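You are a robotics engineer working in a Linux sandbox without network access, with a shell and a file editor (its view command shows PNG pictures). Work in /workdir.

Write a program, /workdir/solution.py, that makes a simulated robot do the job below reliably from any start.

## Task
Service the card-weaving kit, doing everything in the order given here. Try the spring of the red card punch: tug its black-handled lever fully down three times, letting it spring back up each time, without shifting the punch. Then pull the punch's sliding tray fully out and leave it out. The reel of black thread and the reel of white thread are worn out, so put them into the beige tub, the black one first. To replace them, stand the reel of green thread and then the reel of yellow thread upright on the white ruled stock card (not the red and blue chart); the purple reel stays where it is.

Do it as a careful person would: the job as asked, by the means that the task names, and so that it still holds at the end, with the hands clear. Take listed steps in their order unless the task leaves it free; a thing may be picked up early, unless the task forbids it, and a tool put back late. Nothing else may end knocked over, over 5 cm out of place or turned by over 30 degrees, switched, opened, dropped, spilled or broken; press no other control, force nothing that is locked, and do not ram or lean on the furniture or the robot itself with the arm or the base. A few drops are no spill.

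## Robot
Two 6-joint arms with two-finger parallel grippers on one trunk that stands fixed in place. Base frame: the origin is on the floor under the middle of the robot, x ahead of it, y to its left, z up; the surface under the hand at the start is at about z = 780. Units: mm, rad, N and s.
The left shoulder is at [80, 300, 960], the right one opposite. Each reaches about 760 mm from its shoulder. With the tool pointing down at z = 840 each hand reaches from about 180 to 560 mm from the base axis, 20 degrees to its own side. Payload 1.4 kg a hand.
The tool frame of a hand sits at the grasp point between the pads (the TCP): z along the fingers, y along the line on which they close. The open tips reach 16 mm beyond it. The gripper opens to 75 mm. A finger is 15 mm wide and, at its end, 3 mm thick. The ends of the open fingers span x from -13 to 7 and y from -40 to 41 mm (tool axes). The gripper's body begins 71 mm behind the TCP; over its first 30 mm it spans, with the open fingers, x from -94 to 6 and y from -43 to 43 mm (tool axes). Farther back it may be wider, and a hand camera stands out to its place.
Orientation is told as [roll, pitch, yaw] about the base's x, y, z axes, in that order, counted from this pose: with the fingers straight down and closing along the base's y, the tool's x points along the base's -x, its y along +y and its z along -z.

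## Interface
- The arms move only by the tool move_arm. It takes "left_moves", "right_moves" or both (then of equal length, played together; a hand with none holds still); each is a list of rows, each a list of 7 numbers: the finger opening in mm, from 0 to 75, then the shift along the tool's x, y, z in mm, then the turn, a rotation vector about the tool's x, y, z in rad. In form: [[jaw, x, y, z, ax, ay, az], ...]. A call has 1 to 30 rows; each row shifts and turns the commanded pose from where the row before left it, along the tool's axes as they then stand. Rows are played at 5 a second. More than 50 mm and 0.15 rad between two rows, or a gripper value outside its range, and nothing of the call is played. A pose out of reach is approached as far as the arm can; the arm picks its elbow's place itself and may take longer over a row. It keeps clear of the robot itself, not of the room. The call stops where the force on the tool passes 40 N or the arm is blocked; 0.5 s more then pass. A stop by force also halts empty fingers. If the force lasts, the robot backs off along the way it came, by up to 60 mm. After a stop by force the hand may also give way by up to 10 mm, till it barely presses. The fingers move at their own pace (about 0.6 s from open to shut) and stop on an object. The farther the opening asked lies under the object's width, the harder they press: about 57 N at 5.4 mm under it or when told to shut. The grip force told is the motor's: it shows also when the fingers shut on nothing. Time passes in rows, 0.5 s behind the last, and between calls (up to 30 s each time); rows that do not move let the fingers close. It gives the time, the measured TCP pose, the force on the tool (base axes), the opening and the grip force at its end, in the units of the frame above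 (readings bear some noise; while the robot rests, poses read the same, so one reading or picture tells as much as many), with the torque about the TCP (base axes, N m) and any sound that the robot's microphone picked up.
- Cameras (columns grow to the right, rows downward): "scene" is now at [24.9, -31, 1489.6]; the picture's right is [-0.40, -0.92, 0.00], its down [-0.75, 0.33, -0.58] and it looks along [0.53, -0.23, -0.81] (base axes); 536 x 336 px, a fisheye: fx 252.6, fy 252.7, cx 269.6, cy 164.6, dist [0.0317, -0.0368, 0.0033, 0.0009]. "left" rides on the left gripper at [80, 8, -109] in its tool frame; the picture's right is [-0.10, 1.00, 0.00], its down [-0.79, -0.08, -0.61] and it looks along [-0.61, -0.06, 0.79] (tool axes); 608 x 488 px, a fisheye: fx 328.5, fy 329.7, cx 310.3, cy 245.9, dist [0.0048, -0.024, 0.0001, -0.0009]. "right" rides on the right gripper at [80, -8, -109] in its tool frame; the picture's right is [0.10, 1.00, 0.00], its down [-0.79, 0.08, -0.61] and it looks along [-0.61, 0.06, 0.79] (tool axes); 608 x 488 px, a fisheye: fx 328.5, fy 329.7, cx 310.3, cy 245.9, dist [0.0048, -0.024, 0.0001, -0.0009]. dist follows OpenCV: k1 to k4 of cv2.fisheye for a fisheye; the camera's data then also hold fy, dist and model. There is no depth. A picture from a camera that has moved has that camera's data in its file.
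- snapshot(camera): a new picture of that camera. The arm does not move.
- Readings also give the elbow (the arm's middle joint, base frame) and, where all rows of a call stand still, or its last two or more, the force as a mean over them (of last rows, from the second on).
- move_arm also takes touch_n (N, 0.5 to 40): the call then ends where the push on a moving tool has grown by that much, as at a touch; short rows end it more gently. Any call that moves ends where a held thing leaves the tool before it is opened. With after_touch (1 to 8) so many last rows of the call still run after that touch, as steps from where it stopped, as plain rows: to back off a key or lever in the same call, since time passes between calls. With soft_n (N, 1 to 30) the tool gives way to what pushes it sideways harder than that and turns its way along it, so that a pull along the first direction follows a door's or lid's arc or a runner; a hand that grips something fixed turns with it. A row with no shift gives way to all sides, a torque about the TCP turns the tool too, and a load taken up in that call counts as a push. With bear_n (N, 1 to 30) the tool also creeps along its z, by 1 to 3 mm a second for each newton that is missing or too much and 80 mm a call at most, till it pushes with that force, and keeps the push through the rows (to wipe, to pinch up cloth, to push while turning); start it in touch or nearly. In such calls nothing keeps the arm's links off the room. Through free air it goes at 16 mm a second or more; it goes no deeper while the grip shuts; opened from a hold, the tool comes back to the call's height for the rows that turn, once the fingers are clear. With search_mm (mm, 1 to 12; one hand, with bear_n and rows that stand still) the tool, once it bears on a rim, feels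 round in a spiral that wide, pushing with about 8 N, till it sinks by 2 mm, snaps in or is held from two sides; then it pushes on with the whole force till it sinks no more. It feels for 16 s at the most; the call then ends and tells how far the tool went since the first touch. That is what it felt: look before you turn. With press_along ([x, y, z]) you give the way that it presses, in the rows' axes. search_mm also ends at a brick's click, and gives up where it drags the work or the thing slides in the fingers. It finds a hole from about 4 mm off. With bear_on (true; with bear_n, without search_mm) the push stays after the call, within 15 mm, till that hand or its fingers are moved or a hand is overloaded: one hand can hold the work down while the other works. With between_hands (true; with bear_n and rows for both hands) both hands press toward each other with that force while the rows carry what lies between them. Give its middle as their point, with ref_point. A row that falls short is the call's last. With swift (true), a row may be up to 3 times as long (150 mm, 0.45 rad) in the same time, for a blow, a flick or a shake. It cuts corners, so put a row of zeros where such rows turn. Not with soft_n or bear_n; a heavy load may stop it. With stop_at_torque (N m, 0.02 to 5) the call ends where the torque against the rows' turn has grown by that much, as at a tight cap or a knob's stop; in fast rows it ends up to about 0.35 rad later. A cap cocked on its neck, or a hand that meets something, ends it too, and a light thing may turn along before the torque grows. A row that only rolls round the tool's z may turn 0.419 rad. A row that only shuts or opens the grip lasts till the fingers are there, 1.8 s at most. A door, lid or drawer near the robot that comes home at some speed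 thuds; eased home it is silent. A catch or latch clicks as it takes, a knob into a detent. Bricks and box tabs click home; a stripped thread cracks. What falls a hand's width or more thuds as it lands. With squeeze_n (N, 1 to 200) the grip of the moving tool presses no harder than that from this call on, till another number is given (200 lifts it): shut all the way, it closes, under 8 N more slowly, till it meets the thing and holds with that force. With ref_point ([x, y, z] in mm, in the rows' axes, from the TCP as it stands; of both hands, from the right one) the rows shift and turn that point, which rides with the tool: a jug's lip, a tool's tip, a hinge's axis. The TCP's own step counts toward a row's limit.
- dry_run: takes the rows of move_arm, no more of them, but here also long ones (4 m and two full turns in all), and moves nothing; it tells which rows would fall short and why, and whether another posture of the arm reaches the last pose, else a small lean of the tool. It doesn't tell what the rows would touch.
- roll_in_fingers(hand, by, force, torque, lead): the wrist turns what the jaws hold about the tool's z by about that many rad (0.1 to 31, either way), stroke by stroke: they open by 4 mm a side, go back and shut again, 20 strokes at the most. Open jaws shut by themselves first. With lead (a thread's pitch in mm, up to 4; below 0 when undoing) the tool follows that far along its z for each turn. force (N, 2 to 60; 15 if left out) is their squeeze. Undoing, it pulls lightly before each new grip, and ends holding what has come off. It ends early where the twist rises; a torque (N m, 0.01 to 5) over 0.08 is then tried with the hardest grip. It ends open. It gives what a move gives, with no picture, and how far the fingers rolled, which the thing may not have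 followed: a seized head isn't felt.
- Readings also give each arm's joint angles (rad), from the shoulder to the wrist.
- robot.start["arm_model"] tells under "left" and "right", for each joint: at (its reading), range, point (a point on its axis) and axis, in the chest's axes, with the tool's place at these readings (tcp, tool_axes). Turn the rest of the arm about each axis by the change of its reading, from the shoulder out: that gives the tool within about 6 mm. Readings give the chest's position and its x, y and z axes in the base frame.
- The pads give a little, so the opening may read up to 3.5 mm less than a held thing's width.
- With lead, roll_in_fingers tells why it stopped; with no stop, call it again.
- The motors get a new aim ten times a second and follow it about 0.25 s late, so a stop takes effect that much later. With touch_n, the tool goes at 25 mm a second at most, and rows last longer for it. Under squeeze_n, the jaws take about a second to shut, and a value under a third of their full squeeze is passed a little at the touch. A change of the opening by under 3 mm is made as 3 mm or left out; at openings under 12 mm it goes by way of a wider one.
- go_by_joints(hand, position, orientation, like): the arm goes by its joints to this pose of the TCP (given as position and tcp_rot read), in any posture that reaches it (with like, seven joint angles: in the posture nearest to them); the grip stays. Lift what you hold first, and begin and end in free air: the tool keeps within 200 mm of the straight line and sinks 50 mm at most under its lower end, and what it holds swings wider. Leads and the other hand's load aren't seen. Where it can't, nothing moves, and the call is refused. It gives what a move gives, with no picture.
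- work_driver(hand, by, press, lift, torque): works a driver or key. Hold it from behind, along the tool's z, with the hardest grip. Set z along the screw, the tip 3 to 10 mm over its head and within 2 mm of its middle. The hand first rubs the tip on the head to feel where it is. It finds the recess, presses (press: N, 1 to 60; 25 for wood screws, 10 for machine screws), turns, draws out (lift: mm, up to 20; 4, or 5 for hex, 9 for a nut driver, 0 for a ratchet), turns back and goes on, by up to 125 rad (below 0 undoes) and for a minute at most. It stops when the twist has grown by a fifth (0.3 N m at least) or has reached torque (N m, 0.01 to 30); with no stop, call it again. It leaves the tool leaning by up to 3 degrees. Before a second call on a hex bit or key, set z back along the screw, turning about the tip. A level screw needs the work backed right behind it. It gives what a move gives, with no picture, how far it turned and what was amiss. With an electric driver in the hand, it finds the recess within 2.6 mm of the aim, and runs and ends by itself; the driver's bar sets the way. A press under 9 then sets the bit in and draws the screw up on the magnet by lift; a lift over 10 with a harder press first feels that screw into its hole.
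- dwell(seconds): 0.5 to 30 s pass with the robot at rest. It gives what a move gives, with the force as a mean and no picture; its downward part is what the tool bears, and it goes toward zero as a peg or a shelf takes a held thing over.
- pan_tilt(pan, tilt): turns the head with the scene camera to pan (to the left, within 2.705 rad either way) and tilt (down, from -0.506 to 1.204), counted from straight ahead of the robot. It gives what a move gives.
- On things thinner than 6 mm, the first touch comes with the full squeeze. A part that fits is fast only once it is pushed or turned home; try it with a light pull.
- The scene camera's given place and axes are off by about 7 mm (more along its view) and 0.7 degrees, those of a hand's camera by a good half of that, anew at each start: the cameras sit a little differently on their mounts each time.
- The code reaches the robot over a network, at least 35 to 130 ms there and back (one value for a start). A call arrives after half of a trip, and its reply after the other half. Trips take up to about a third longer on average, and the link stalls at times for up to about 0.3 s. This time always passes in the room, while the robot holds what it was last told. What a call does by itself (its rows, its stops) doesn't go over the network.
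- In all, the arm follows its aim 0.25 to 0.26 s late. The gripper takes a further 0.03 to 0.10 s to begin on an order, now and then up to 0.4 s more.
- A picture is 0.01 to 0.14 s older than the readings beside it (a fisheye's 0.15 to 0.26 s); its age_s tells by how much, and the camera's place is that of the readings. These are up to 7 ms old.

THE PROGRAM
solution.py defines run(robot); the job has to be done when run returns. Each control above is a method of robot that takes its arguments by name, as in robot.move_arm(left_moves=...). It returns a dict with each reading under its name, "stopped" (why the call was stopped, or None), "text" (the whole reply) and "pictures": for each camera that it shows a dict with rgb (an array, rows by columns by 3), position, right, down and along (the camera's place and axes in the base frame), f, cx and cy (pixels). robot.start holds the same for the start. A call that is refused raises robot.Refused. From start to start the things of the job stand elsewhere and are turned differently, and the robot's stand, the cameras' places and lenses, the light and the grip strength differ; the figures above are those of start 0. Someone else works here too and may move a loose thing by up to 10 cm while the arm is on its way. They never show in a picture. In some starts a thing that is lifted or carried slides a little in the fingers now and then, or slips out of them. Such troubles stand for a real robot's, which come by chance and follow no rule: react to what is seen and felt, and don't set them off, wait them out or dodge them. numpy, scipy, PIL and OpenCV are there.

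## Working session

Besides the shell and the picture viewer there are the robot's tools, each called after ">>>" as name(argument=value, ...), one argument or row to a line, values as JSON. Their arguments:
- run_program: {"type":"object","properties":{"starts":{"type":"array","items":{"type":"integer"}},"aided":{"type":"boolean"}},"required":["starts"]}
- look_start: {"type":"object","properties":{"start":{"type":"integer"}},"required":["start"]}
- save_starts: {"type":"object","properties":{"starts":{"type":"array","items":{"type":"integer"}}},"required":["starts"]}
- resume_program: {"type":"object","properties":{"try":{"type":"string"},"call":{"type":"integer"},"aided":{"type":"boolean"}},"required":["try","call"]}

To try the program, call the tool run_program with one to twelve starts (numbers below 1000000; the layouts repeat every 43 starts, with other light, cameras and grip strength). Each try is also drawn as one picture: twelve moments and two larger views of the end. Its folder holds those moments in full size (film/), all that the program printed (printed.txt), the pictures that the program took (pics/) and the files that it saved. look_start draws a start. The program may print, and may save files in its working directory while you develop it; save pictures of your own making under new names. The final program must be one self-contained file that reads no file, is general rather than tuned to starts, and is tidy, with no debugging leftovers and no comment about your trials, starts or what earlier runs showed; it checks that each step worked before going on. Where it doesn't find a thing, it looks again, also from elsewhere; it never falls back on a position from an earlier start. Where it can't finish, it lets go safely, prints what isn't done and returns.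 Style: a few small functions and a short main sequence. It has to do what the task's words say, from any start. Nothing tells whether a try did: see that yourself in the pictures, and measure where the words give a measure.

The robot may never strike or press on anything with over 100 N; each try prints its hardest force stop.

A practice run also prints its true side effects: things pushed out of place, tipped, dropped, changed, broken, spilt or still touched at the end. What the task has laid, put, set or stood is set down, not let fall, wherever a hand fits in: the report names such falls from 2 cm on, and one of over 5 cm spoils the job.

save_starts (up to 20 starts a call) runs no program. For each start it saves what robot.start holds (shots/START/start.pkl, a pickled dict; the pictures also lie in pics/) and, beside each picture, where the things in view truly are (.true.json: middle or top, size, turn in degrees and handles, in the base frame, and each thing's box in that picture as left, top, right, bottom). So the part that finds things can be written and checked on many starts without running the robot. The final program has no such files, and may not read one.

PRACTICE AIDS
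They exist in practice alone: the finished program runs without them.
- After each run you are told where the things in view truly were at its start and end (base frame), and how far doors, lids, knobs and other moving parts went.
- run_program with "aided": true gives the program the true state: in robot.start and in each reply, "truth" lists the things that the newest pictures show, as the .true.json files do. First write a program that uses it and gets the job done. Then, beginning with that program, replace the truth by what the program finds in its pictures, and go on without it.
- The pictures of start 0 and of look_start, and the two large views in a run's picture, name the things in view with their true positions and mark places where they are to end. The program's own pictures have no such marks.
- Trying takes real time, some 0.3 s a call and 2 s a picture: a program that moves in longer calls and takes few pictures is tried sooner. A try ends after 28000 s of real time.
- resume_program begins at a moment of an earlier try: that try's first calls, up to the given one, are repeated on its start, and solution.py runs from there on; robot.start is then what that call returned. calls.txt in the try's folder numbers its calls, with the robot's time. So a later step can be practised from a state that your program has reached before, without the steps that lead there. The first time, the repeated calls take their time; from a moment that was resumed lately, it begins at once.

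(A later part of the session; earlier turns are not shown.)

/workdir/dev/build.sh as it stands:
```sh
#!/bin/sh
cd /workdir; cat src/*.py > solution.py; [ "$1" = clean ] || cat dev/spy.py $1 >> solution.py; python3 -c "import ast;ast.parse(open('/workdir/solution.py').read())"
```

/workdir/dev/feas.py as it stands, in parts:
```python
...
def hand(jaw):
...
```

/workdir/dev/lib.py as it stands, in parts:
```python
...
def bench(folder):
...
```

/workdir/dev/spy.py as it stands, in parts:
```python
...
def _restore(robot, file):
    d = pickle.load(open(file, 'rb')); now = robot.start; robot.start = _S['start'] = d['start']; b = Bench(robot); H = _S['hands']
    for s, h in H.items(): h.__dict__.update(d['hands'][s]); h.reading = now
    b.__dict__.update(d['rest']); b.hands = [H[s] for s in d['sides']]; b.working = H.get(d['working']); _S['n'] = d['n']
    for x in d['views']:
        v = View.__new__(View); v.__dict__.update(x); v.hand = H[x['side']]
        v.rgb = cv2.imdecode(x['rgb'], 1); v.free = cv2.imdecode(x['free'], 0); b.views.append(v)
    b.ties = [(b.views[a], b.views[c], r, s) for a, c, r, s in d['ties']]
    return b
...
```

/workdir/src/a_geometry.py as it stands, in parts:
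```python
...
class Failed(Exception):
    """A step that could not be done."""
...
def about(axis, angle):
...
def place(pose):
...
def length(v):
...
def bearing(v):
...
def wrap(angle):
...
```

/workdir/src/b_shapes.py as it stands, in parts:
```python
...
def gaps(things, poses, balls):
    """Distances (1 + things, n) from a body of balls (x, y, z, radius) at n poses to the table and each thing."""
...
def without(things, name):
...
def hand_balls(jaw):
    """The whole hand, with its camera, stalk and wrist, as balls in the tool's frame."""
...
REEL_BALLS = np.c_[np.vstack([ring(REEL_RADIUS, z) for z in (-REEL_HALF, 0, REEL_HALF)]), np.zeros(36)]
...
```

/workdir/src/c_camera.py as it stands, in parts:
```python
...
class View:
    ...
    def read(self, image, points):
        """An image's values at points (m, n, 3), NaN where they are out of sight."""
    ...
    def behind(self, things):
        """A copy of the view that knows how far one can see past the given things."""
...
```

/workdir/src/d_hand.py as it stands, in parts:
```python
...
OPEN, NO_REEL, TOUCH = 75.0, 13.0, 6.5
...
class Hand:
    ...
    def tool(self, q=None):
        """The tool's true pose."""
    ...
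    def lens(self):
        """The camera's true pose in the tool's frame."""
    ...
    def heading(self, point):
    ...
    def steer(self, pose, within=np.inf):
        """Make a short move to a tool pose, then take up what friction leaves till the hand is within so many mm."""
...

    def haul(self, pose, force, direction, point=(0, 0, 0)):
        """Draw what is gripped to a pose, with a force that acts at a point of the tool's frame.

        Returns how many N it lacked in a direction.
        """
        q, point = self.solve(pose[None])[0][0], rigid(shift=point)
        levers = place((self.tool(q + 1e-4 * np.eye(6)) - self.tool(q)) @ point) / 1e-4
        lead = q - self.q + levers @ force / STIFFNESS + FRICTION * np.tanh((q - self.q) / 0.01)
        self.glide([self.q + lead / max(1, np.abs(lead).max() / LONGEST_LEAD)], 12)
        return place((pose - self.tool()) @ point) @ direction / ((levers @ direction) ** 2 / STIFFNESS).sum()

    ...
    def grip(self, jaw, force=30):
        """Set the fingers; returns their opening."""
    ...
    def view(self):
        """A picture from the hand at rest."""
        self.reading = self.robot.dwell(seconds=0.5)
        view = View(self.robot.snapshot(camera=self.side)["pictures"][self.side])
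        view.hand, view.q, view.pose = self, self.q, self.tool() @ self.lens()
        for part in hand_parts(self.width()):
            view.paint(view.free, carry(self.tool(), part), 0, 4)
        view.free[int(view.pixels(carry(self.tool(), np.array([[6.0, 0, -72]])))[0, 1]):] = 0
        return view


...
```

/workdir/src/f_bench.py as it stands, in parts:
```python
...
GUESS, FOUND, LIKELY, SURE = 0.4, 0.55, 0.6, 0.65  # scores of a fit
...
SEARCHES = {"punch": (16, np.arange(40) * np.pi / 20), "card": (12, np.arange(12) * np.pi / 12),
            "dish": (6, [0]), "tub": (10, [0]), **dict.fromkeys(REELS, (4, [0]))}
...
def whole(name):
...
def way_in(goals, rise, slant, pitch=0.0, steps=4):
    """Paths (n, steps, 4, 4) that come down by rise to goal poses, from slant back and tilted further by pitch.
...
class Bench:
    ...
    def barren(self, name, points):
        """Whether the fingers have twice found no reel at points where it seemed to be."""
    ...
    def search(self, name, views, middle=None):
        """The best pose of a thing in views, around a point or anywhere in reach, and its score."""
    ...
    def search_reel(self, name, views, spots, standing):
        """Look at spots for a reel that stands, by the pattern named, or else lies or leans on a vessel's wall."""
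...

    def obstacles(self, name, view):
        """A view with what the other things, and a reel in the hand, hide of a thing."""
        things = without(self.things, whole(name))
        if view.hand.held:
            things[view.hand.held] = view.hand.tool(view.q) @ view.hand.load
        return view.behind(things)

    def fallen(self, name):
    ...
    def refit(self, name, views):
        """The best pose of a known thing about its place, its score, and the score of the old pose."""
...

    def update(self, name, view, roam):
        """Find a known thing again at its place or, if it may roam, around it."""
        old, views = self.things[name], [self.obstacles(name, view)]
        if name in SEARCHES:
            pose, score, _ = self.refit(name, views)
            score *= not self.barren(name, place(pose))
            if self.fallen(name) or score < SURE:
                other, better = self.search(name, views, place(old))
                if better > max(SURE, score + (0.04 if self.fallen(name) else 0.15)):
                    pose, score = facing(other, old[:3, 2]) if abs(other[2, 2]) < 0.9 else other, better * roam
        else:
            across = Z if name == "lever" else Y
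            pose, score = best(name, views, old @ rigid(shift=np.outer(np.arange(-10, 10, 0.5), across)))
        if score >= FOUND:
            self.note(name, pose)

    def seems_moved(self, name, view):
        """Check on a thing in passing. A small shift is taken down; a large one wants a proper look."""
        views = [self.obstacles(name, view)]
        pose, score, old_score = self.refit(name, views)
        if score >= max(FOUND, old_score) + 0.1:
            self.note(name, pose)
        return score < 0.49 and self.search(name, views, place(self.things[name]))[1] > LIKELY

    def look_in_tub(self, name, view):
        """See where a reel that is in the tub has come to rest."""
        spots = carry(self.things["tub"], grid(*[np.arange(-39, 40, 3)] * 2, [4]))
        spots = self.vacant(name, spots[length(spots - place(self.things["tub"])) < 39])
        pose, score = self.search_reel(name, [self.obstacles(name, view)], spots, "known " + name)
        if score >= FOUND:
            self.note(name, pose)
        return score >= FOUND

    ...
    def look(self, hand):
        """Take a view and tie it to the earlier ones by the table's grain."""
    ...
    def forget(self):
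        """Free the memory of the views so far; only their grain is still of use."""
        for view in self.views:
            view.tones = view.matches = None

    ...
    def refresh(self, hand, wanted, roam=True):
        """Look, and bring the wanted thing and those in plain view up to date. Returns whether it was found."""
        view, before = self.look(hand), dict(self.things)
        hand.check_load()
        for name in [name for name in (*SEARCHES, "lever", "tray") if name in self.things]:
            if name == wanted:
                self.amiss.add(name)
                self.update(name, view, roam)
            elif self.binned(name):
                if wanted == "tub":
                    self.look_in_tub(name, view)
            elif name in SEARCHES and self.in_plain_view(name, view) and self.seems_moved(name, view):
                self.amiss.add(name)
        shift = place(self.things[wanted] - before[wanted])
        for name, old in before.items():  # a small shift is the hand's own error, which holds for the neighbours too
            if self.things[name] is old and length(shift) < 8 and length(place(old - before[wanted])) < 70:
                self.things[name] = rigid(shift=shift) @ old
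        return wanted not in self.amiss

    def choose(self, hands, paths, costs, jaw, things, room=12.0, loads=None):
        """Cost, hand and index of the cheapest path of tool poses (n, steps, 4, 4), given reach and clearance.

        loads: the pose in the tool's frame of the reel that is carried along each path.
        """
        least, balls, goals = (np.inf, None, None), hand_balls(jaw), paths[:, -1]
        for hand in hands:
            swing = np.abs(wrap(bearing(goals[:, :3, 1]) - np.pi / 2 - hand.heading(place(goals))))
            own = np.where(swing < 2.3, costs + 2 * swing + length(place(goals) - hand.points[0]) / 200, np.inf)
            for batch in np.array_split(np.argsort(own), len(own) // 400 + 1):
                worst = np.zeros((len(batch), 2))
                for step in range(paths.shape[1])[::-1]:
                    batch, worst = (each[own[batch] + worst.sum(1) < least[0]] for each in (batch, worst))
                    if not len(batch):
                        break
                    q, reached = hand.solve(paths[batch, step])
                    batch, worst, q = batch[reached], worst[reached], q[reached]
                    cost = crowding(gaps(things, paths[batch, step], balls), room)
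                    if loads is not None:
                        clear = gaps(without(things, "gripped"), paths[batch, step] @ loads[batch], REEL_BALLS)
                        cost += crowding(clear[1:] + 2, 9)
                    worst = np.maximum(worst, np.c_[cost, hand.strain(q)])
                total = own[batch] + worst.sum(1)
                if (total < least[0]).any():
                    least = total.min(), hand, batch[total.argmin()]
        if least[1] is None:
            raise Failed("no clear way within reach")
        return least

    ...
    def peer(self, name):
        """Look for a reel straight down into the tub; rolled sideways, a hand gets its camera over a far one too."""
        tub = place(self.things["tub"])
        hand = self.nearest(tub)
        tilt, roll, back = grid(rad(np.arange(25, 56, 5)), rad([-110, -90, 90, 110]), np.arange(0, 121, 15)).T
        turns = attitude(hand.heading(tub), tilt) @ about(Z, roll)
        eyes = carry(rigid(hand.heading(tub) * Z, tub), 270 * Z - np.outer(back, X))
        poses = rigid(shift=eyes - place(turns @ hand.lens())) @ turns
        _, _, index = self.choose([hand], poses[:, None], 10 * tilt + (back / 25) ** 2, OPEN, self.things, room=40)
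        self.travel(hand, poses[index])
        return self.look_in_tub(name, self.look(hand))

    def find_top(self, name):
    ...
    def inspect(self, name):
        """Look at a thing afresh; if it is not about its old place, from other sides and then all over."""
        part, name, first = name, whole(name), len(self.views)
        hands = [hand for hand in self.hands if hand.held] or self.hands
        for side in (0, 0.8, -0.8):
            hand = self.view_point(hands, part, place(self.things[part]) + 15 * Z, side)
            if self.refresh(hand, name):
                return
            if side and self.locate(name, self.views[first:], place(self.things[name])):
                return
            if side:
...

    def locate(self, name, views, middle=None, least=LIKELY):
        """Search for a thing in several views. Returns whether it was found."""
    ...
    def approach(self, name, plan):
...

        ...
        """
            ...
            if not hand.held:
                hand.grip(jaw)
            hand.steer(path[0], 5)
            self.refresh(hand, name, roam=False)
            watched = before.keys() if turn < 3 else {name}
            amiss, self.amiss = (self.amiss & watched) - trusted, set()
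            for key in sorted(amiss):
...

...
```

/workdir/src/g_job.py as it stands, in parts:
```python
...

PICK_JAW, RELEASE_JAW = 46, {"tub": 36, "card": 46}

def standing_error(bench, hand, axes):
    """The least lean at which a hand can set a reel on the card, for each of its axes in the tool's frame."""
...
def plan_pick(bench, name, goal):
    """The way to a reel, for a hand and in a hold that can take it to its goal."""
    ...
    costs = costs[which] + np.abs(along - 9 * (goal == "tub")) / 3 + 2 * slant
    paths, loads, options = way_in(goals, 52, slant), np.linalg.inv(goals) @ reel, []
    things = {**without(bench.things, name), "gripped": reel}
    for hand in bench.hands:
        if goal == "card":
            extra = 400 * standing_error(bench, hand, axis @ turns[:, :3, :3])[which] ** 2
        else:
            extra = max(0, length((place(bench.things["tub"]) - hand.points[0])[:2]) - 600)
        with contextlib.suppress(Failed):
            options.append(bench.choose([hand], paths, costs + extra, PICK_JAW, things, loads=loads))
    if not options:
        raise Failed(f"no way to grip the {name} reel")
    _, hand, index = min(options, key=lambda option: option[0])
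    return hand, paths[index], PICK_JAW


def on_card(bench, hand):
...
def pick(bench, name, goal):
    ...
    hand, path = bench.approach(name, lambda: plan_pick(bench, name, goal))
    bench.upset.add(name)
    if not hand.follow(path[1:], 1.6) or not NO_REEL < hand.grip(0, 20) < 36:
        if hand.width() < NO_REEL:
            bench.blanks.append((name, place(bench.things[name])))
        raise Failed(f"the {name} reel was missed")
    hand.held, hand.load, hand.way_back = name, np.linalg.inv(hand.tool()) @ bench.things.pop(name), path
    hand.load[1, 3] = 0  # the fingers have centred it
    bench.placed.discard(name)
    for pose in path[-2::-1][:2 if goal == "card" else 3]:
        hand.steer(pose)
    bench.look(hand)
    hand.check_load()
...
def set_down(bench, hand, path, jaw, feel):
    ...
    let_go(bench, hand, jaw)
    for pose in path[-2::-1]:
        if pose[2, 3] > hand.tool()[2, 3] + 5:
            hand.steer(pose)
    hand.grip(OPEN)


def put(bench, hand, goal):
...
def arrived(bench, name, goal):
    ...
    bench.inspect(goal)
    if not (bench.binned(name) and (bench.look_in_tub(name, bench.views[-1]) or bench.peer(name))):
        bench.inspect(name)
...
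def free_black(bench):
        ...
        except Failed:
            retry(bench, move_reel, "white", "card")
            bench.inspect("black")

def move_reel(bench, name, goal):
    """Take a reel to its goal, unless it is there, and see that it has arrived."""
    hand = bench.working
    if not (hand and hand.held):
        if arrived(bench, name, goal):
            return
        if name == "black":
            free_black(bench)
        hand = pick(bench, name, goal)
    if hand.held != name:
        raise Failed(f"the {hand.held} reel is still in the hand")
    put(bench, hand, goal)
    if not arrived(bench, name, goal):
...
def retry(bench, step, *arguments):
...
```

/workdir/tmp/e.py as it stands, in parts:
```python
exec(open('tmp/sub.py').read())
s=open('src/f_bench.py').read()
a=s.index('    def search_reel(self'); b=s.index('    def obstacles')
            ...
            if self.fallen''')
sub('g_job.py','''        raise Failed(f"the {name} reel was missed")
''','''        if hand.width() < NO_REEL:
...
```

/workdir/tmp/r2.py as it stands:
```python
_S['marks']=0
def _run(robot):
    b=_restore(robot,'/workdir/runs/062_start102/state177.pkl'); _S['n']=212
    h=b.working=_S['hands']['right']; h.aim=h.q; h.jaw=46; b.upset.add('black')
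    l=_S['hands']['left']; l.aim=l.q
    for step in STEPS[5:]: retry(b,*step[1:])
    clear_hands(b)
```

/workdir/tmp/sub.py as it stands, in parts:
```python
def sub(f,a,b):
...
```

```bash
cd /workdir; python3 - <<'E'
exec(open('tmp/sub.py').read())
sub('f_bench.py','''    def obstacles(self, name, view):
        """A view with what the other things, and a reel in the hand, hide of a thing."""
        things = without(self.things, whole(name))
        if view.hand.held:
            things[view.hand.held] = view.hand.tool(view.q) @ view.hand.load
        return view.behind(things)
''','''    def recent(self, name, count=1):
        """The last views, with what the other things and a reel in the hand hide of a thing."""
        things = without(self.things, whole(name))
        return [view.behind({**things, **view.carried}) for view in self.views[-count:] if view.tones is not None]
''')
sub('d_hand.py','''        view.hand, view.q, view.pose = self, self.q, self.tool() @ self.lens()
''','''        view.hand, view.q, view.pose = self, self.q, self.tool() @ self.lens()
        view.carried = {self.held: self.tool() @ self.load} if self.held else {}
''')
sub('f_bench.py','''    def update(self, name, view, roam):
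        """Find a known thing again at its place or, if it may roam, around it."""
        old, views = self.things[name], [self.obstacles(name, view)]
        if name in SEARCHES:
            pose, score, _ = self.refit(name, views)
            score *= not self.barren(name, place(pose))
            if self.fallen(name) or score < SURE:
                other, better = self.search(name, views, place(old))
''','''    def update(self, name, roam):
        """Find a known thing again at its place or, if it may roam, around it; a fallen reel takes several views."""
        old, views = self.things[name], self.recent(name, 3 if self.fallen(name) else 1)
        if name in SEARCHES:
            pose, score, _ = self.refit(name, views)
            score *= not self.barren(name, place(pose))
            if self.fallen(name) or score < SURE:
                other, better = self.search(name, self.recent(name, 3 if name in self.upset else 1), place(old))
''')
sub('f_bench.py','''    def seems_moved(self, name, view):
        """Check on a thing in passing. A small shift is taken down; a large one wants a proper look."""
        views = [self.obstacles(name, view)]
''','''    def seems_moved(self, name):
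        """Check on a thing in passing. A small shift is taken down; a large one wants a proper look."""
        views = self.recent(name)
''')
sub('f_bench.py','''    def look_in_tub(self, name, view):''','''    def look_in_tub(self, name):''')
sub('f_bench.py','''self.search_reel(name, [self.obstacles(name, view)], spots, "known " + name)''','''self.search_reel(name, self.recent(name), spots, "known " + name)''')
sub('f_bench.py','self.update(name, view, roam)','self.update(name, roam)')
sub('f_bench.py','self.look_in_tub(name, view)','self.look_in_tub(name)')
sub('f_bench.py','self.seems_moved(name, view)','self.seems_moved(name)')
sub('f_bench.py','''        return self.look_in_tub(name, self.look(hand))
''','''        self.look(hand)
        return self.look_in_tub(name)
''')
sub('f_bench.py','''            if side and self.locate(name, self.views[first:], place(self.things[name])):''','''            if side and self.locate(name, self.recent(name, len(self.views) - first), place(self.things[name])):''')
sub('f_bench.py','''        """Free the memory of the views so far; only their grain is still of use."""''','''        """Drop the views so far, as out of date; only their grain is still of use."""''')
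sub('g_job.py','bench.look_in_tub(name, bench.views[-1])','bench.look_in_tub(name)')
sub('g_job.py','''    hand.grip(jaw)


def set_down''','''    hand.grip(jaw)
    bench.forget()


def set_down''')
sub('g_job.py','''    for pose in path[-2::-1]:
        if pose[2, 3] > hand.tool()[2, 3] + 5:
            hand.steer(pose)
    hand.grip(OPEN)
''','''    hand.rise(path)
    hand.grip(OPEN)
''')
sub('g_job.py','''            bench.blanks.append((name, place(bench.things[name])))
        raise''','''            bench.blanks.append((name, place(bench.things[name])))
        hand.grip(PICK_JAW)
        hand.rise(path)
        raise''')
sub('g_job.py','''    for pose in path[-2::-1][:2 if goal == "card" else 3]:
        hand.steer(pose)
''','''    hand.rise(path[1:] if goal == "card" else path)
''')
sub('d_hand.py','''    def haul(self''','''    def rise(self, path):
        """Go back up a path."""
        for pose in path[-2::-1]:
            if pose[2, 3] > self.tool()[2, 3] + 5:
                self.steer(pose)

    def haul(self''')
sub('g_job.py','''            retry(bench, move_reel, "white", "card")
''','''            move_reel(bench, "white", "card")
''')
sub('g_job.py','''    hand = bench.working
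    if not (hand and hand.held):
        if arrived''','''    hand = bench.working
    if hand and hand.held not in (None, name):  # one that was being set aside
        put(bench, hand, "card")
    if not (hand and hand.held):
        if arrived''')
sub('g_job.py','''    if hand.held != name:
        raise Failed(f"the {hand.held} reel is still in the hand")
''','')
E
sed -i "s/v = View.__new__(View); v.__dict__.update(x); v.hand = H\[x\['side'\]\]/&; v.tones = None/" dev/spy.py; dev/build.sh tmp/r2.py
```

```text
(no output)
```

>>> resume_program(
  try="062_start102",
  call=212,
  aided=true,
)

```text
start 102: the program ran to its end; ended at 592 s after 128 calls; force stops 0; side effects: none; picture: runs/064_start102/film.png
truly, at the start (base frame, mm): card punch lever middle [717.0, 110.0, 932.0], turned to -0.0 degrees (shut 0.0, open 36.0); card punch tray middle [709.0, 110.0, 801.0], slid to 0.0 (shut 0.0, open 120.0); thread spool middle [640.0, -104.0, 805.0], turned -90.0 degrees; waste tub middle [586.0, -320.0, 828.0], turned -99.0 degrees; thread spool middle [640.0, -136.0, 805.0], turned -90.0 degrees; thread spool middle [579.0, 2.0, 801.0], turned -180.0 degrees; pasteboard stock card middle [510.0, -154.0, 780.0], turned -13.0 degrees; thread spool middle [470.0, -283.0, 801.0], turned 165.0 degrees; thread spool middle [530.0, -420.0, 801.0], turned -90.0 degrees; ink pad middle [520.0, 500.0, 788.0], turned -90.0 degrees; sponge middle [650.0, 350.0, 796.0]; bead dish middle [640.0, -120.0, 796.0], turned -90.0 degrees; rubber stamp middle [680.0, 520.0, 819.0], turned -90.0 degrees; card punch middle [680.0, 110.0, 827.0], turned -90.0 degrees; threading chart middle [783.0, -230.0, 780.0], its own corners [[727.0, -140.0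, 780.0], [721.0, -315.0, 780.0], [839.0, -320.0, 780.0], [845.0, -144.0, 780.0]], 100% lying open; green card blank middle [790.0, 425.0, 780.0], turned -95.0 degrees
truly, at the end (base frame, mm): card punch lever middle [717.0, 110.0, 932.0], turned to -0.0 degrees (shut 0.0, open 36.0); card punch tray middle [589.0, 110.0, 801.0], slid to 120.0 (shut 0.0, open 120.0); thread spool middle [649.0, -116.0, 798.0], turned -115.0 degrees; waste tub middle [586.0, -320.0, 828.0], turned -99.0 degrees; thread spool middle [640.0, -136.0, 805.0], turned -89.0 degrees; thread spool middle [579.0, 2.0, 801.0], turned -180.0 degrees; pasteboard stock card middle [510.0, -154.0, 780.0], turned -13.0 degrees; thread spool middle [470.0, -283.0, 801.0], turned 165.0 degrees; bead dish middle [640.0, -120.0, 796.0], turned -90.0 degrees; ink pad middle [520.0, 500.0, 788.0], turned -90.0 degrees; thread spool middle [530.0, -420.0, 801.0], turned -90.0 degrees; threading chart middle [783.0, -230.0, 780.0], its own corners [[727.0, -140.0, 780.0], [721.0, -315.0, 780.0], [839.0, -320.0, 780.0], [845.0, -144.0, 780.0]], 100% lying open; blue card blank middle [610.0, 110.0, 800.0], turned -90.0 degrees; lace bobbin bag middle [829.0, -83.0, 789.0], turned -90.0 degrees; card punch middle [680.0, 110.0, 827.0], turned -90.0 degrees; card punch ram middle [779.0, 110.0, 839.0], slid to -0.0 (shut 0.0, open 10.0)
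truly, parts that move: card punch lever turns from 0 (shut) to 36 (open) degrees: -0 at the start, -0 to -0 on the way, -0 at the end; card punch tray slides from 0 (shut) to 120 (open) mm: 0 at the start, 0 to 120 on the way, 120 at the end; card punch ram slides from 0 (shut) to 10 (open) mm: -0 at the start, -0 to -0 on the way, -0 at the end; bead box lid turns from 0 (shut) to 170 (open) degrees: -0 at the start, -0 to -0 on the way, -0 at the end
no way to grip the white reel
no way to grip the white reel
no way to grip the white reel
no way to grip the white reel
no way to grip the white reel
no way to grip the white reel
                                  ~~~~~~~~~^^^^^^^^^^^^^^^^^^^
  File "solution.py", line 1546, in wrapper
    t = time.process_time(); r = old(*a, **k); after(r, time.process_time() - t, *a, **k); return r
                                 ~~~^^^^^^^^^
  File "solution.py", line 1294, in plan_pick
    raise Failed(f"no way to grip the {name} reel")
<run_path>.Failed: no way to grip the white reel

calls 340 pictures 28 cpu 57 MB 372
```

```bash
cd /workdir; cat > tmp/t4.py <<'E'
exec(open('/workdir/dev/lib.py').read())
b=bench('/workdir/runs/064_start102'); T=dict(b.things)
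print({k:place(v) for k,v in T.items() if k in('black','white','dish')},T['black'][:3,2])
def att(p,h):
    yaw = bearing(p[:3, 1]) - np.pi / 2; q = np.linalg.inv(about(Z, yaw)) @ p
    return f"{place(p)} y{np.degrees(wrap(yaw - h.heading(place(p)))):.0f} t{np.degrees(np.arctan2(-p[2,0], -p[2,2])):.0f} l{np.degrees(np.arcsin(p[2,1])):.0f}"
for name,other in (('black','white'),('white','black')):
  for jaw in (46,38):
    for drop in (None,other):
        PICK_JAW=jaw; b.things=without(T,drop)
        try:
            h,p,_=plan_pick(b,name,'tub'); print(name,jaw,drop,h.side,att(p[-1],h),{k:gaps({k:T[k]},p,hand_balls(jaw))[1].min().round(1) for k in (other,'dish')}, gaps({other:T[other]},p@np.linalg.inv(p[-1])@T[name],REEL_BALLS)[1].min())
        except Failed as e: print(name,jaw,drop,e)
E
python3 tmp/t4.py
```

```text
{'dish': array([ 645.59, -121.98,  780.  ]), 'black': array([ 651.21, -119.18,  798.  ]), 'white': array([ 640.89, -138.19,  805.5 ])} [-0.9   0.43  0.  ]
black 46 None no way to grip the black reel
black 46 white no way to grip the black reel
black 38 None no way to grip the black reel
black 38 white right [ 629.18 -110.55  806.11] y-38 t35 l8 {'white': np.float32(-9.0), 'dish': np.float32(1.7)} -6.846514
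white 46 None no way to grip the white reel
white 46 black right [ 635.21 -142.3   824.48] y35 t35 l-16 {'black': np.float32(0.4), 'dish': np.float32(6.7)} -5.308668
white 38 None no way to grip the white reel
white 38 black right [ 635.68 -142.56  824.73] y25 t35 l0 {'black': np.float32(3.2), 'dish': np.float32(6.3)} -3.2932549
```

```bash
cd /workdir; python3 - <<'E'
exec(open('tmp/sub.py').read())
sub('f_bench.py','''        least, balls, goals = (np.inf, None, None), hand_balls(jaw), paths[:, -1]
''','''        least, balls, goals = (np.inf, None, None), hand_balls(jaw), paths[:, -1]
        others = without(things, "gripped")
        overlap = np.minimum(gaps(others, things["gripped"][None], REEL_BALLS), 0) if "gripped" in things else 0
''')
sub('f_bench.py','''gaps(without(things, "gripped"), paths[batch, step] @ loads[batch], REEL_BALLS)
''','''gaps(others, paths[batch, step] @ loads[batch], REEL_BALLS) - overlap
''')
sub('f_bench.py','''        loads: the pose in the tool's frame of the reel that is carried along each path.
''','''        loads: the pose in the tool's frame of the reel that is carried along each path. Where it is gripped,
        it may seem to overlap what it touches.
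''')
sub('g_job.py','''    paths, loads, options = way_in(goals, 52, slant), np.linalg.inv(goals) @ reel, []
    things = {**without(bench.things, name), "gripped": reel}
    for hand in bench.hands:
        if goal == "card":
            extra = 400 * standing_error(bench, hand, axis @ turns[:, :3, :3])[which] ** 2
        else:
            extra = max(0, length((place(bench.things["tub"]) - hand.points[0])[:2]) - 600)
        with contextlib.suppress(Failed):
            options.append(bench.choose([hand], paths, costs + extra, PICK_JAW, things, loads=loads))
    if not options:
        raise Failed(f"no way to grip the {name} reel")
    _, hand, index = min(options, key=lambda option: option[0])
    return hand, paths[index], PICK_JAW
''','''    paths, loads, options = way_in(goals, 52, slant), np.linalg.inv(goals) @ reel, []
    things = {**without(bench.things, name), "gripped": reel}
    for jaw in (PICK_JAW, TIGHT_JAW):
        for hand in bench.hands:
            if goal == "card":
                extra = 400 * standing_error(bench, hand, axis @ turns[:, :3, :3])[which] ** 2
            else:
                extra = max(0, length((place(bench.things["tub"]) - hand.points[0])[:2]) - 600)
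            with contextlib.suppress(Failed):
                options.append(bench.choose([hand], paths, costs + extra, jaw, things, loads=loads))
        if options:
            _, hand, index = min(options, key=lambda option: option[0])
            return hand, paths[index], jaw
    raise Failed(f"no way to grip the {name} reel")
''')
sub('g_job.py','''PICK_JAW, RELEASE_JAW = 46, {"tub": 36, "card": 46}''','''PICK_JAW, TIGHT_JAW = 46, 36
RELEASE_JAW = {"tub": TIGHT_JAW, "card": PICK_JAW}''')
sub('g_job.py','''    bench.upset.add(name)
    if not hand.follow''','''    bench.upset.add(name)
    jaw = hand.jaw
    if not hand.follow''')
sub('g_job.py','''        hand.grip(PICK_JAW)
        hand.rise(path)''','''        hand.grip(jaw)
        hand.rise(path)''')
E
python3 tmp/t4.py | grep "46 None"; dev/build.sh tmp/r2.py
```

```text
black 46 None no way to grip the black reel
white 46 None right [ 636.88 -141.81  825.97] y65 t15 l-24 {'black': np.float32(8.7), 'dish': np.float32(3.6)} -3.2932549
```

>>> resume_program(
  try="062_start102",
  call=212,
  aided=true,
)

```text
start 102: the program ran to its end; ended at 842 s after 268 calls; force stops 0; side effects: none; picture: runs/065_start102/film.png
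truly, at the start (base frame, mm): card punch lever middle [717.0, 110.0, 932.0], turned to -0.0 degrees (shut 0.0, open 36.0); card punch tray middle [709.0, 110.0, 801.0], slid to 0.0 (shut 0.0, open 120.0); thread spool middle [640.0, -104.0, 805.0], turned -90.0 degrees; waste tub middle [586.0, -320.0, 828.0], turned -99.0 degrees; thread spool middle [640.0, -136.0, 805.0], turned -90.0 degrees; thread spool middle [579.0, 2.0, 801.0], turned -180.0 degrees; pasteboard stock card middle [510.0, -154.0, 780.0], turned -13.0 degrees; thread spool middle [470.0, -283.0, 801.0], turned 165.0 degrees; thread spool middle [530.0, -420.0, 801.0], turned -90.0 degrees; ink pad middle [520.0, 500.0, 788.0], turned -90.0 degrees; sponge middle [650.0, 350.0, 796.0]; bead dish middle [640.0, -120.0, 796.0], turned -90.0 degrees; rubber stamp middle [680.0, 520.0, 819.0], turned -90.0 degrees; card punch middle [680.0, 110.0, 827.0], turned -90.0 degrees; threading chart middle [783.0, -230.0, 780.0], its own corners [[727.0, -140.0, 780.0], [721.0, -315.0, 780.0], [839.0, -320.0, 780.0], [845.0, -144.0, 780.0]], 100% lying open; green card blank middle [790.0, 425.0, 780.0], turned -95.0 degrees
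truly, at the end (base frame, mm): card punch lever middle [717.0, 110.0, 932.0], turned to -0.0 degrees (shut 0.0, open 36.0); card punch tray middle [589.0, 110.0, 801.0], slid to 120.0 (shut 0.0, open 120.0); thread spool middle [571.0, -304.0, 798.0], turned -82.0 degrees; waste tub middle [586.0, -320.0, 828.0], turned -100.0 degrees; thread spool middle [600.0, -336.0, 805.0], turned -155.0 degrees; thread spool middle [487.0, -146.0, 802.0], turned 171.0 degrees; pasteboard stock card middle [510.0, -154.0, 780.0], turned -13.0 degrees; thread spool middle [540.0, -160.0, 802.0], turned -174.0 degrees; thread spool middle [530.0, -420.0, 801.0], turned -90.0 degrees; ink pad middle [520.0, 500.0, 788.0], turned -90.0 degrees; sponge middle [650.0, 350.0, 796.0]; rubber stamp middle [680.0, 520.0, 819.0], turned -90.0 degrees
truly, parts that move: card punch lever turns from 0 (shut) to 36 (open) degrees: -0 at the start, -0 to -0 on the way, -0 at the end; card punch tray slides from 0 (shut) to 120 (open) mm: 0 at the start, 0 to 120 on the way, 120 at the end; card punch ram slides from 0 (shut) to 10 (open) mm: -0 at the start, -0 to -0 on the way, -0 at the end; bead box lid turns from 0 (shut) to 170 (open) degrees: -0 at the start, -0 to -0 on the way, -0 at the end
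calls 480 pictures 39 cpu 72 MB 440
```

```bash
cd /workdir; dev/build.sh tmp/drop2.py
```

```text
(no output)
```

>>> run_program(
  starts=[104,105,106,107,108],
  aided=true,
)

```text
start 104: the program ran to its end; ended at 732 s after 413 calls; force stops 0; side effects: none; picture: runs/066_start104/film.png
truly, at the start (base frame, mm): card punch lever middle [717.0, 110.0, 932.0], turned to -0.0 degrees (shut 0.0, open 36.0); card punch tray middle [709.0, 110.0, 801.0], slid to 0.0 (shut 0.0, open 120.0); thread spool middle [640.0, -104.0, 805.0], turned -90.0 degrees; waste tub middle [676.0, -248.0, 828.0], turned -94.0 degrees; thread spool middle [640.0, -136.0, 805.0], turned -90.0 degrees; thread spool middle [439.0, 10.0, 801.0], turned 135.0 degrees; pasteboard stock card middle [470.0, -133.0, 780.0], turned -68.0 degrees; thread spool middle [541.0, -230.0, 801.0], turned -11.0 degrees; thread spool middle [530.0, -420.0, 801.0], turned -90.0 degrees; ink pad middle [520.0, 500.0, 788.0], turned -90.0 degrees; sponge middle [650.0, 350.0, 796.0]; bead dish middle [640.0, -120.0, 796.0], turned -90.0 degrees; rubber stamp middle [680.0, 520.0, 819.0], turned -90.0 degrees; card punch middle [680.0, 110.0, 827.0], turned -90.0 degrees; threading chart middle [783.0, -230.0, 780.0], its own corners [[727.0, -140.0, 780.0], [721.0, -316.0, 780.0], [839.0, -320.0, 780.0], [845.0, -144.0, 780.0]], 100% lying open; green card blank middle [790.0, 425.0, 780.0], turned -95.0 degrees
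truly, at the end (base frame, mm): card punch lever middle [717.0, 110.0, 932.0], turned to -0.0 degrees (shut 0.0, open 36.0); card punch tray middle [589.0, 110.0, 801.0], slid to 120.0 (shut 0.0, open 120.0); waste tub middle [676.0, -247.0, 828.0], turned -93.0 degrees; thread spool middle [705.0, -257.0, 806.0], turned -157.0 degrees; thread spool middle [483.0, -158.0, 802.0], turned 128.0 degrees; pasteboard stock card middle [470.0, -133.0, 780.0], turned -68.0 degrees; thread spool middle [461.0, -104.0, 802.0], turned 10.0 degrees; thread spool middle [530.0, -420.0, 801.0], turned -90.0 degrees; ink pad middle [520.0, 500.0, 788.0], turned -90.0 degrees; sponge middle [650.0, 350.0, 796.0]
truly, parts that move: card punch lever turns from 0 (shut) to 36 (open) degrees: -0 at the start, -0 to 29.4 on the way, -0 at the end; card punch tray slides from 0 (shut) to 120 (open) mm: 0 at the start, 0 to 120 on the way, 120 at the end; card punch ram slides from 0 (shut) to 10 (open) mm: -0 at the start, -0 to 8 on the way, -0 at the end; bead box lid turns from 0 (shut) to 170 (open) degrees: -0 at the start, -0 to -0 on the way, -0 at the end
emulated slip of black
emulated slip of yellow
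calls 413 pictures 59 cpu 88 MB 493

start 105: the program ran to its end; ended at 825 s after 457 calls; force stops 0; side effects: none; picture: runs/066_start105/film.png
truly, at the start (base frame, mm): card punch lever middle [567.0, 260.0, 932.0], turned to -0.0 degrees (shut 0.0, open 36.0); card punch tray middle [559.0, 260.0, 801.0], slid to 0.0 (shut 0.0, open 120.0); thread spool middle [490.0, 46.0, 805.0], turned -90.0 degrees; waste tub middle [518.0, -270.0, 828.0], turned -146.0 degrees; thread spool middle [490.0, 14.0, 805.0], turned -90.0 degrees; thread spool middle [300.0, 142.0, 801.0], turned 57.0 degrees; pasteboard stock card middle [345.0, 58.0, 780.0], turned 166.0 degrees; thread spool middle [381.0, -97.0, 801.0], turned -25.0 degrees; thread spool middle [380.0, -270.0, 801.0], turned -90.0 degrees; card punch middle [530.0, 260.0, 827.0], turned -90.0 degrees; card punch ram middle [629.0, 260.0, 839.0], slid to -0.0 (shut 0.0, open 10.0); sponge middle [500.0, 500.0, 796.0]; bead box lid middle [671.0, -277.0, 805.0], turned to -0.0 degrees (shut 0.0, open 170.0); red bead box middle [671.0, -280.0, 792.0], turned -91.0 degrees; bead dish middle [490.0, 30.0, 796.0], turned -90.0 degrees; threading chart middle [633.0, -80.0, 780.0], its own corners [[577.0, 10.0, 780.0], [571.0, -165.0, 780.0], [689.0, -170.0, 780.0], [695.0, 6.0, 780.0]], 100% lying open
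truly, at the end (base frame, mm): card punch lever middle [567.0, 260.0, 932.0], turned to -0.0 degrees (shut 0.0, open 36.0); card punch tray middle [439.0, 260.0, 801.0], slid to 120.0 (shut 0.0, open 120.0); thread spool middle [555.0, -251.0, 805.0], turned -130.0 degrees; waste tub middle [525.0, -266.0, 828.0], turned -147.0 degrees; thread spool middle [517.0, -281.0, 805.0], turned -174.0 degrees; thread spool middle [316.0, 65.0, 802.0], turned 48.0 degrees; pasteboard stock card middle [345.0, 58.0, 780.0], turned 166.0 degrees; thread spool middle [374.0, 55.0, 802.0], turned -5.0 degrees; thread spool middle [380.0, -270.0, 801.0], turned -90.0 degrees; blue card blank middle [460.0, 260.0, 800.0], turned -90.0 degrees; sponge middle [500.0, 500.0, 796.0]; ink pad middle [370.0, 650.0, 788.0], turned -90.0 degrees; card punch middle [530.0, 260.0, 827.0], turned -90.0 degrees; card punch ram middle [629.0, 260.0, 839.0], slid to -0.0 (shut 0.0, open 10.0); rubber stamp middle [530.0, 670.0, 819.0], turned -90.0 degrees; green card blank middle [640.0, 575.0, 780.0], turned -95.0 degrees
truly, parts that move: card punch lever turns from 0 (shut) to 36 (open) degrees: -0 at the start, -0 to 29.4 on the way, -0 at the end; card punch tray slides from 0 (shut) to 120 (open) mm: 0 at the start, 0 to 120 on the way, 120 at the end; card punch ram slides from 0 (shut) to 10 (open) mm: -0 at the start, -0 to 8 on the way, -0 at the end; bead box lid turns from 0 (shut) to 170 (open) degrees: -0 at the start, -0 to -0 on the way, -0 at the end
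emulated slip of black
emulated slip of green
calls 457 pictures 63 cpu 92 MB 497

start 106: the program ran to its end; ended at 1115 s after 601 calls; force stops 0; side effects: none; picture: runs/066_start106/film.png
truly, at the start (base frame, mm): card punch lever middle [767.0, 110.0, 932.0], turned to -0.0 degrees (shut 0.0, open 36.0); card punch tray middle [759.0, 110.0, 801.0], slid to 0.0 (shut 0.0, open 120.0); thread spool middle [690.0, -104.0, 805.0], turned -90.0 degrees; waste tub middle [708.0, -412.0, 828.0], turned -95.0 degrees; thread spool middle [690.0, -136.0, 805.0], turned -90.0 degrees; thread spool middle [511.0, -3.0, 801.0], turned 26.0 degrees; pasteboard stock card middle [539.0, -92.0, 780.0], turned 36.0 degrees; thread spool middle [489.0, -292.0, 801.0], turned -91.0 degrees; thread spool middle [580.0, -420.0, 801.0], turned -90.0 degrees; ink pad middle [570.0, 500.0, 788.0], turned -90.0 degrees; sponge middle [700.0, 350.0, 796.0]; bead dish middle [690.0, -120.0, 796.0], turned -90.0 degrees; rubber stamp middle [730.0, 520.0, 819.0], turned -90.0 degrees; card punch middle [730.0, 110.0, 827.0], turned -90.0 degrees
truly, at the end (base frame, mm): card punch lever middle [767.0, 110.0, 932.0], turned to -0.0 degrees (shut 0.0, open 36.0); card punch tray middle [639.0, 110.0, 801.0], slid to 119.9 (shut 0.0, open 120.0); waste tub middle [717.0, -408.0, 828.0], turned -96.0 degrees; thread spool middle [519.0, -108.0, 802.0], turned 15.0 degrees; pasteboard stock card middle [540.0, -92.0, 780.0], turned 36.0 degrees; thread spool middle [565.0, -79.0, 802.0], turned 156.0 degrees; ink pad middle [570.0, 500.0, 788.0], turned -90.0 degrees; thread spool middle [580.0, -420.0, 801.0], turned -90.0 degrees
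truly, parts that move: card punch lever turns from 0 (shut) to 36 (open) degrees: -0 at the start, -0 to 29.4 on the way, -0 at the end; card punch tray slides from 0 (shut) to 120 (open) mm: 0 at the start, 0 to 120 on the way, 119.9 at the end; bead box lid turns from 0 (shut) to 170 (open) degrees: -0 at the start, -0 to -0 on the way, -0 at the end; card punch ram slides from 0 (shut) to 10 (open) mm: -0 at the start, -0 to 8 on the way, -0 at the end
emulated slip of black
no way to grip the black reel
no way to grip the black reel
no way to grip the black reel
no way to grip the black reel
emulated slip of yellow
calls 601 pictures 84 cpu 135 MB 500

start 107: the program ran to its end; ended at 699 s after 389 calls; force stops 0; side effects: none; picture: runs/066_start107/film.png
truly, at the start (base frame, mm): card punch lever middle [717.0, 110.0, 932.0], turned to -0.0 degrees (shut 0.0, open 36.0); card punch tray middle [709.0, 110.0, 801.0], slid to 0.0 (shut 0.0, open 120.0); thread spool middle [640.0, -104.0, 805.0], turned -90.0 degrees; waste tub middle [593.0, -303.0, 828.0], turned -161.0 degrees; thread spool middle [640.0, -136.0, 805.0], turned -90.0 degrees; thread spool middle [579.0, 21.0, 801.0], turned 172.0 degrees; pasteboard stock card middle [507.0, -86.0, 780.0], turned -43.0 degrees; thread spool middle [464.0, -300.0, 801.0], turned -141.0 degrees; thread spool middle [530.0, -420.0, 801.0], turned -90.0 degrees; ink pad middle [520.0, 500.0, 788.0], turned -90.0 degrees; sponge middle [650.0, 350.0, 796.0]; bead dish middle [640.0, -120.0, 796.0], turned -90.0 degrees; rubber stamp middle [680.0, 520.0, 819.0], turned -90.0 degrees; card punch middle [680.0, 110.0, 827.0], turned -90.0 degrees; threading chart middle [783.0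, -230.0, 780.0], its own corners [[727.0, -140.0, 780.0], [721.0, -315.0, 780.0], [839.0, -320.0, 780.0], [845.0, -144.0, 780.0]], 100% lying open; green card blank middle [790.0, 425.0, 780.0], turned -95.0 degrees
truly, at the end (base frame, mm): card punch lever middle [717.0, 110.0, 932.0], turned to -0.0 degrees (shut 0.0, open 36.0); card punch tray middle [589.0, 110.0, 801.0], slid to 120.0 (shut 0.0, open 120.0); waste tub middle [594.0, -301.0, 828.0], turned -162.0 degrees; thread spool middle [623.0, -310.0, 805.0], turned -179.0 degrees; thread spool middle [492.0, -61.0, 802.0], turned 163.0 degrees; pasteboard stock card middle [507.0, -86.0, 780.0], turned -43.0 degrees; thread spool middle [527.0, -107.0, 802.0], turned -26.0 degrees; thread spool middle [530.0, -420.0, 801.0], turned -90.0 degrees; ink pad middle [520.0, 500.0, 788.0], turned -90.0 degrees; sponge middle [650.0, 350.0, 796.0]; rubber stamp middle [680.0, 520.0, 819.0], turned -90.0 degrees
truly, parts that move: card punch lever turns from 0 (shut) to 36 (open) degrees: -0 at the start, -0 to 29.4 on the way, -0 at the end; card punch tray slides from 0 (shut) to 120 (open) mm: 0 at the start, 0 to 120 on the way, 120 at the end; card punch ram slides from 0 (shut) to 10 (open) mm: -0 at the start, -0 to 8 on the way, -0 at the end; bead box lid turns from 0 (shut) to 170 (open) degrees: -0 at the start, -0 to -0 on the way, -0 at the end
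emulated slip of black
emulated slip of yellow
calls 389 pictures 57 cpu 83 MB 487

start 108: the program ran to its end; ended at 958 s after 503 calls; force stops 0; side effects: none; picture: runs/066_start108/film.png
truly, at the start (base frame, mm): card punch lever middle [717.0, 160.0, 932.0], turned to -0.0 degrees (shut 0.0, open 36.0); card punch tray middle [709.0, 160.0, 801.0], slid to 0.0 (shut 0.0, open 120.0); thread spool middle [640.0, -54.0, 805.0], turned -90.0 degrees; waste tub middle [682.0, -217.0, 828.0], turned -167.0 degrees; thread spool middle [640.0, -86.0, 805.0], turned -90.0 degrees; thread spool middle [467.0, 177.0, 801.0], turned 117.0 degrees; pasteboard stock card middle [488.0, -29.0, 780.0], turned -78.0 degrees; thread spool middle [481.0, -268.0, 801.0], turned -30.0 degrees; thread spool middle [530.0, -370.0, 801.0], turned -90.0 degrees; sponge middle [650.0, 400.0, 796.0]; ink pad middle [520.0, 550.0, 788.0], turned -90.0 degrees; bead dish middle [640.0, -70.0, 796.0], turned -90.0 degrees; card punch middle [680.0, 160.0, 827.0], turned -90.0 degrees; rubber stamp middle [680.0, 570.0, 819.0], turned -90.0 degrees; card punch ram middle [779.0, 160.0, 839.0], slid to -0.0 (shut 0.0, open 10.0); threading chart middle [783.0, -180.0, 780.0], its own corners [[727.0, -90.0, 780.0], [721.0, -265.0, 780.0], [839.0, -270.0, 780.0], [845.0, -94.0, 780.0]], 100% lying open
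truly, at the end (base frame, mm): card punch lever middle [717.0, 160.0, 932.0], turned to -0.0 degrees (shut 0.0, open 36.0); card punch tray middle [589.0, 160.0, 801.0], slid to 120.0 (shut 0.0, open 120.0); waste tub middle [661.0, -228.0, 828.0], turned -166.0 degrees; thread spool middle [482.0, -3.0, 802.0], turned 97.0 degrees; pasteboard stock card middle [488.0, -29.0, 780.0], turned -78.0 degrees; thread spool middle [501.0, -53.0, 802.0], turned 138.0 degrees; thread spool middle [530.0, -370.0, 801.0], turned -90.0 degrees; ink pad middle [520.0, 550.0, 788.0], turned -90.0 degrees; sponge middle [650.0, 400.0, 796.0]; blue card blank middle [610.0, 160.0, 800.0], turned -90.0 degrees
truly, parts that move: card punch lever turns from 0 (shut) to 36 (open) degrees: -0 at the start, -0 to 29.4 on the way, -0 at the end; card punch tray slides from 0 (shut) to 120 (open) mm: 0 at the start, 0 to 120 on the way, 120 at the end; card punch ram slides from 0 (shut) to 10 (open) mm: -0 at the start, -0 to 8 on the way, -0 at the end; bead box lid turns from 0 (shut) to 170 (open) degrees: -0 at the start, -0 to -0 on the way, -0 at the end
emulated slip of white
emulated slip of yellow
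the yellow reel was missed
the yellow reel was missed
the yellow reel was missed
calls 503 pictures 76 cpu 130 MB 463
```

```bash
cd /workdir; ls; ls runs | tail -20; wc -l src/*; cat dev/build.sh
```

```text
dev
pics
runs
shots
solution.py
src
start0
tmp
060_start94
060_start95
060_start97
061_start86
061_start87
061_start90
061_start98
061_start99
062_start100
062_start101
062_start102
062_start103
063_start102
064_start102
065_start102
066_start104
066_start105
066_start106
066_start107
066_start108
   71 src/a_geometry.py
  102 src/b_shapes.py
  142 src/c_camera.py
  215 src/d_hand.py
  159 src/e_find.py
  441 src/f_bench.py
  371 src/g_job.py
 1501 total
#!/bin/sh
cd /workdir; cat src/*.py > solution.py; [ "$1" = clean ] || cat dev/spy.py $1 >> solution.py; python3 -c "import ast;ast.parse(open('/workdir/solution.py').read())"
```

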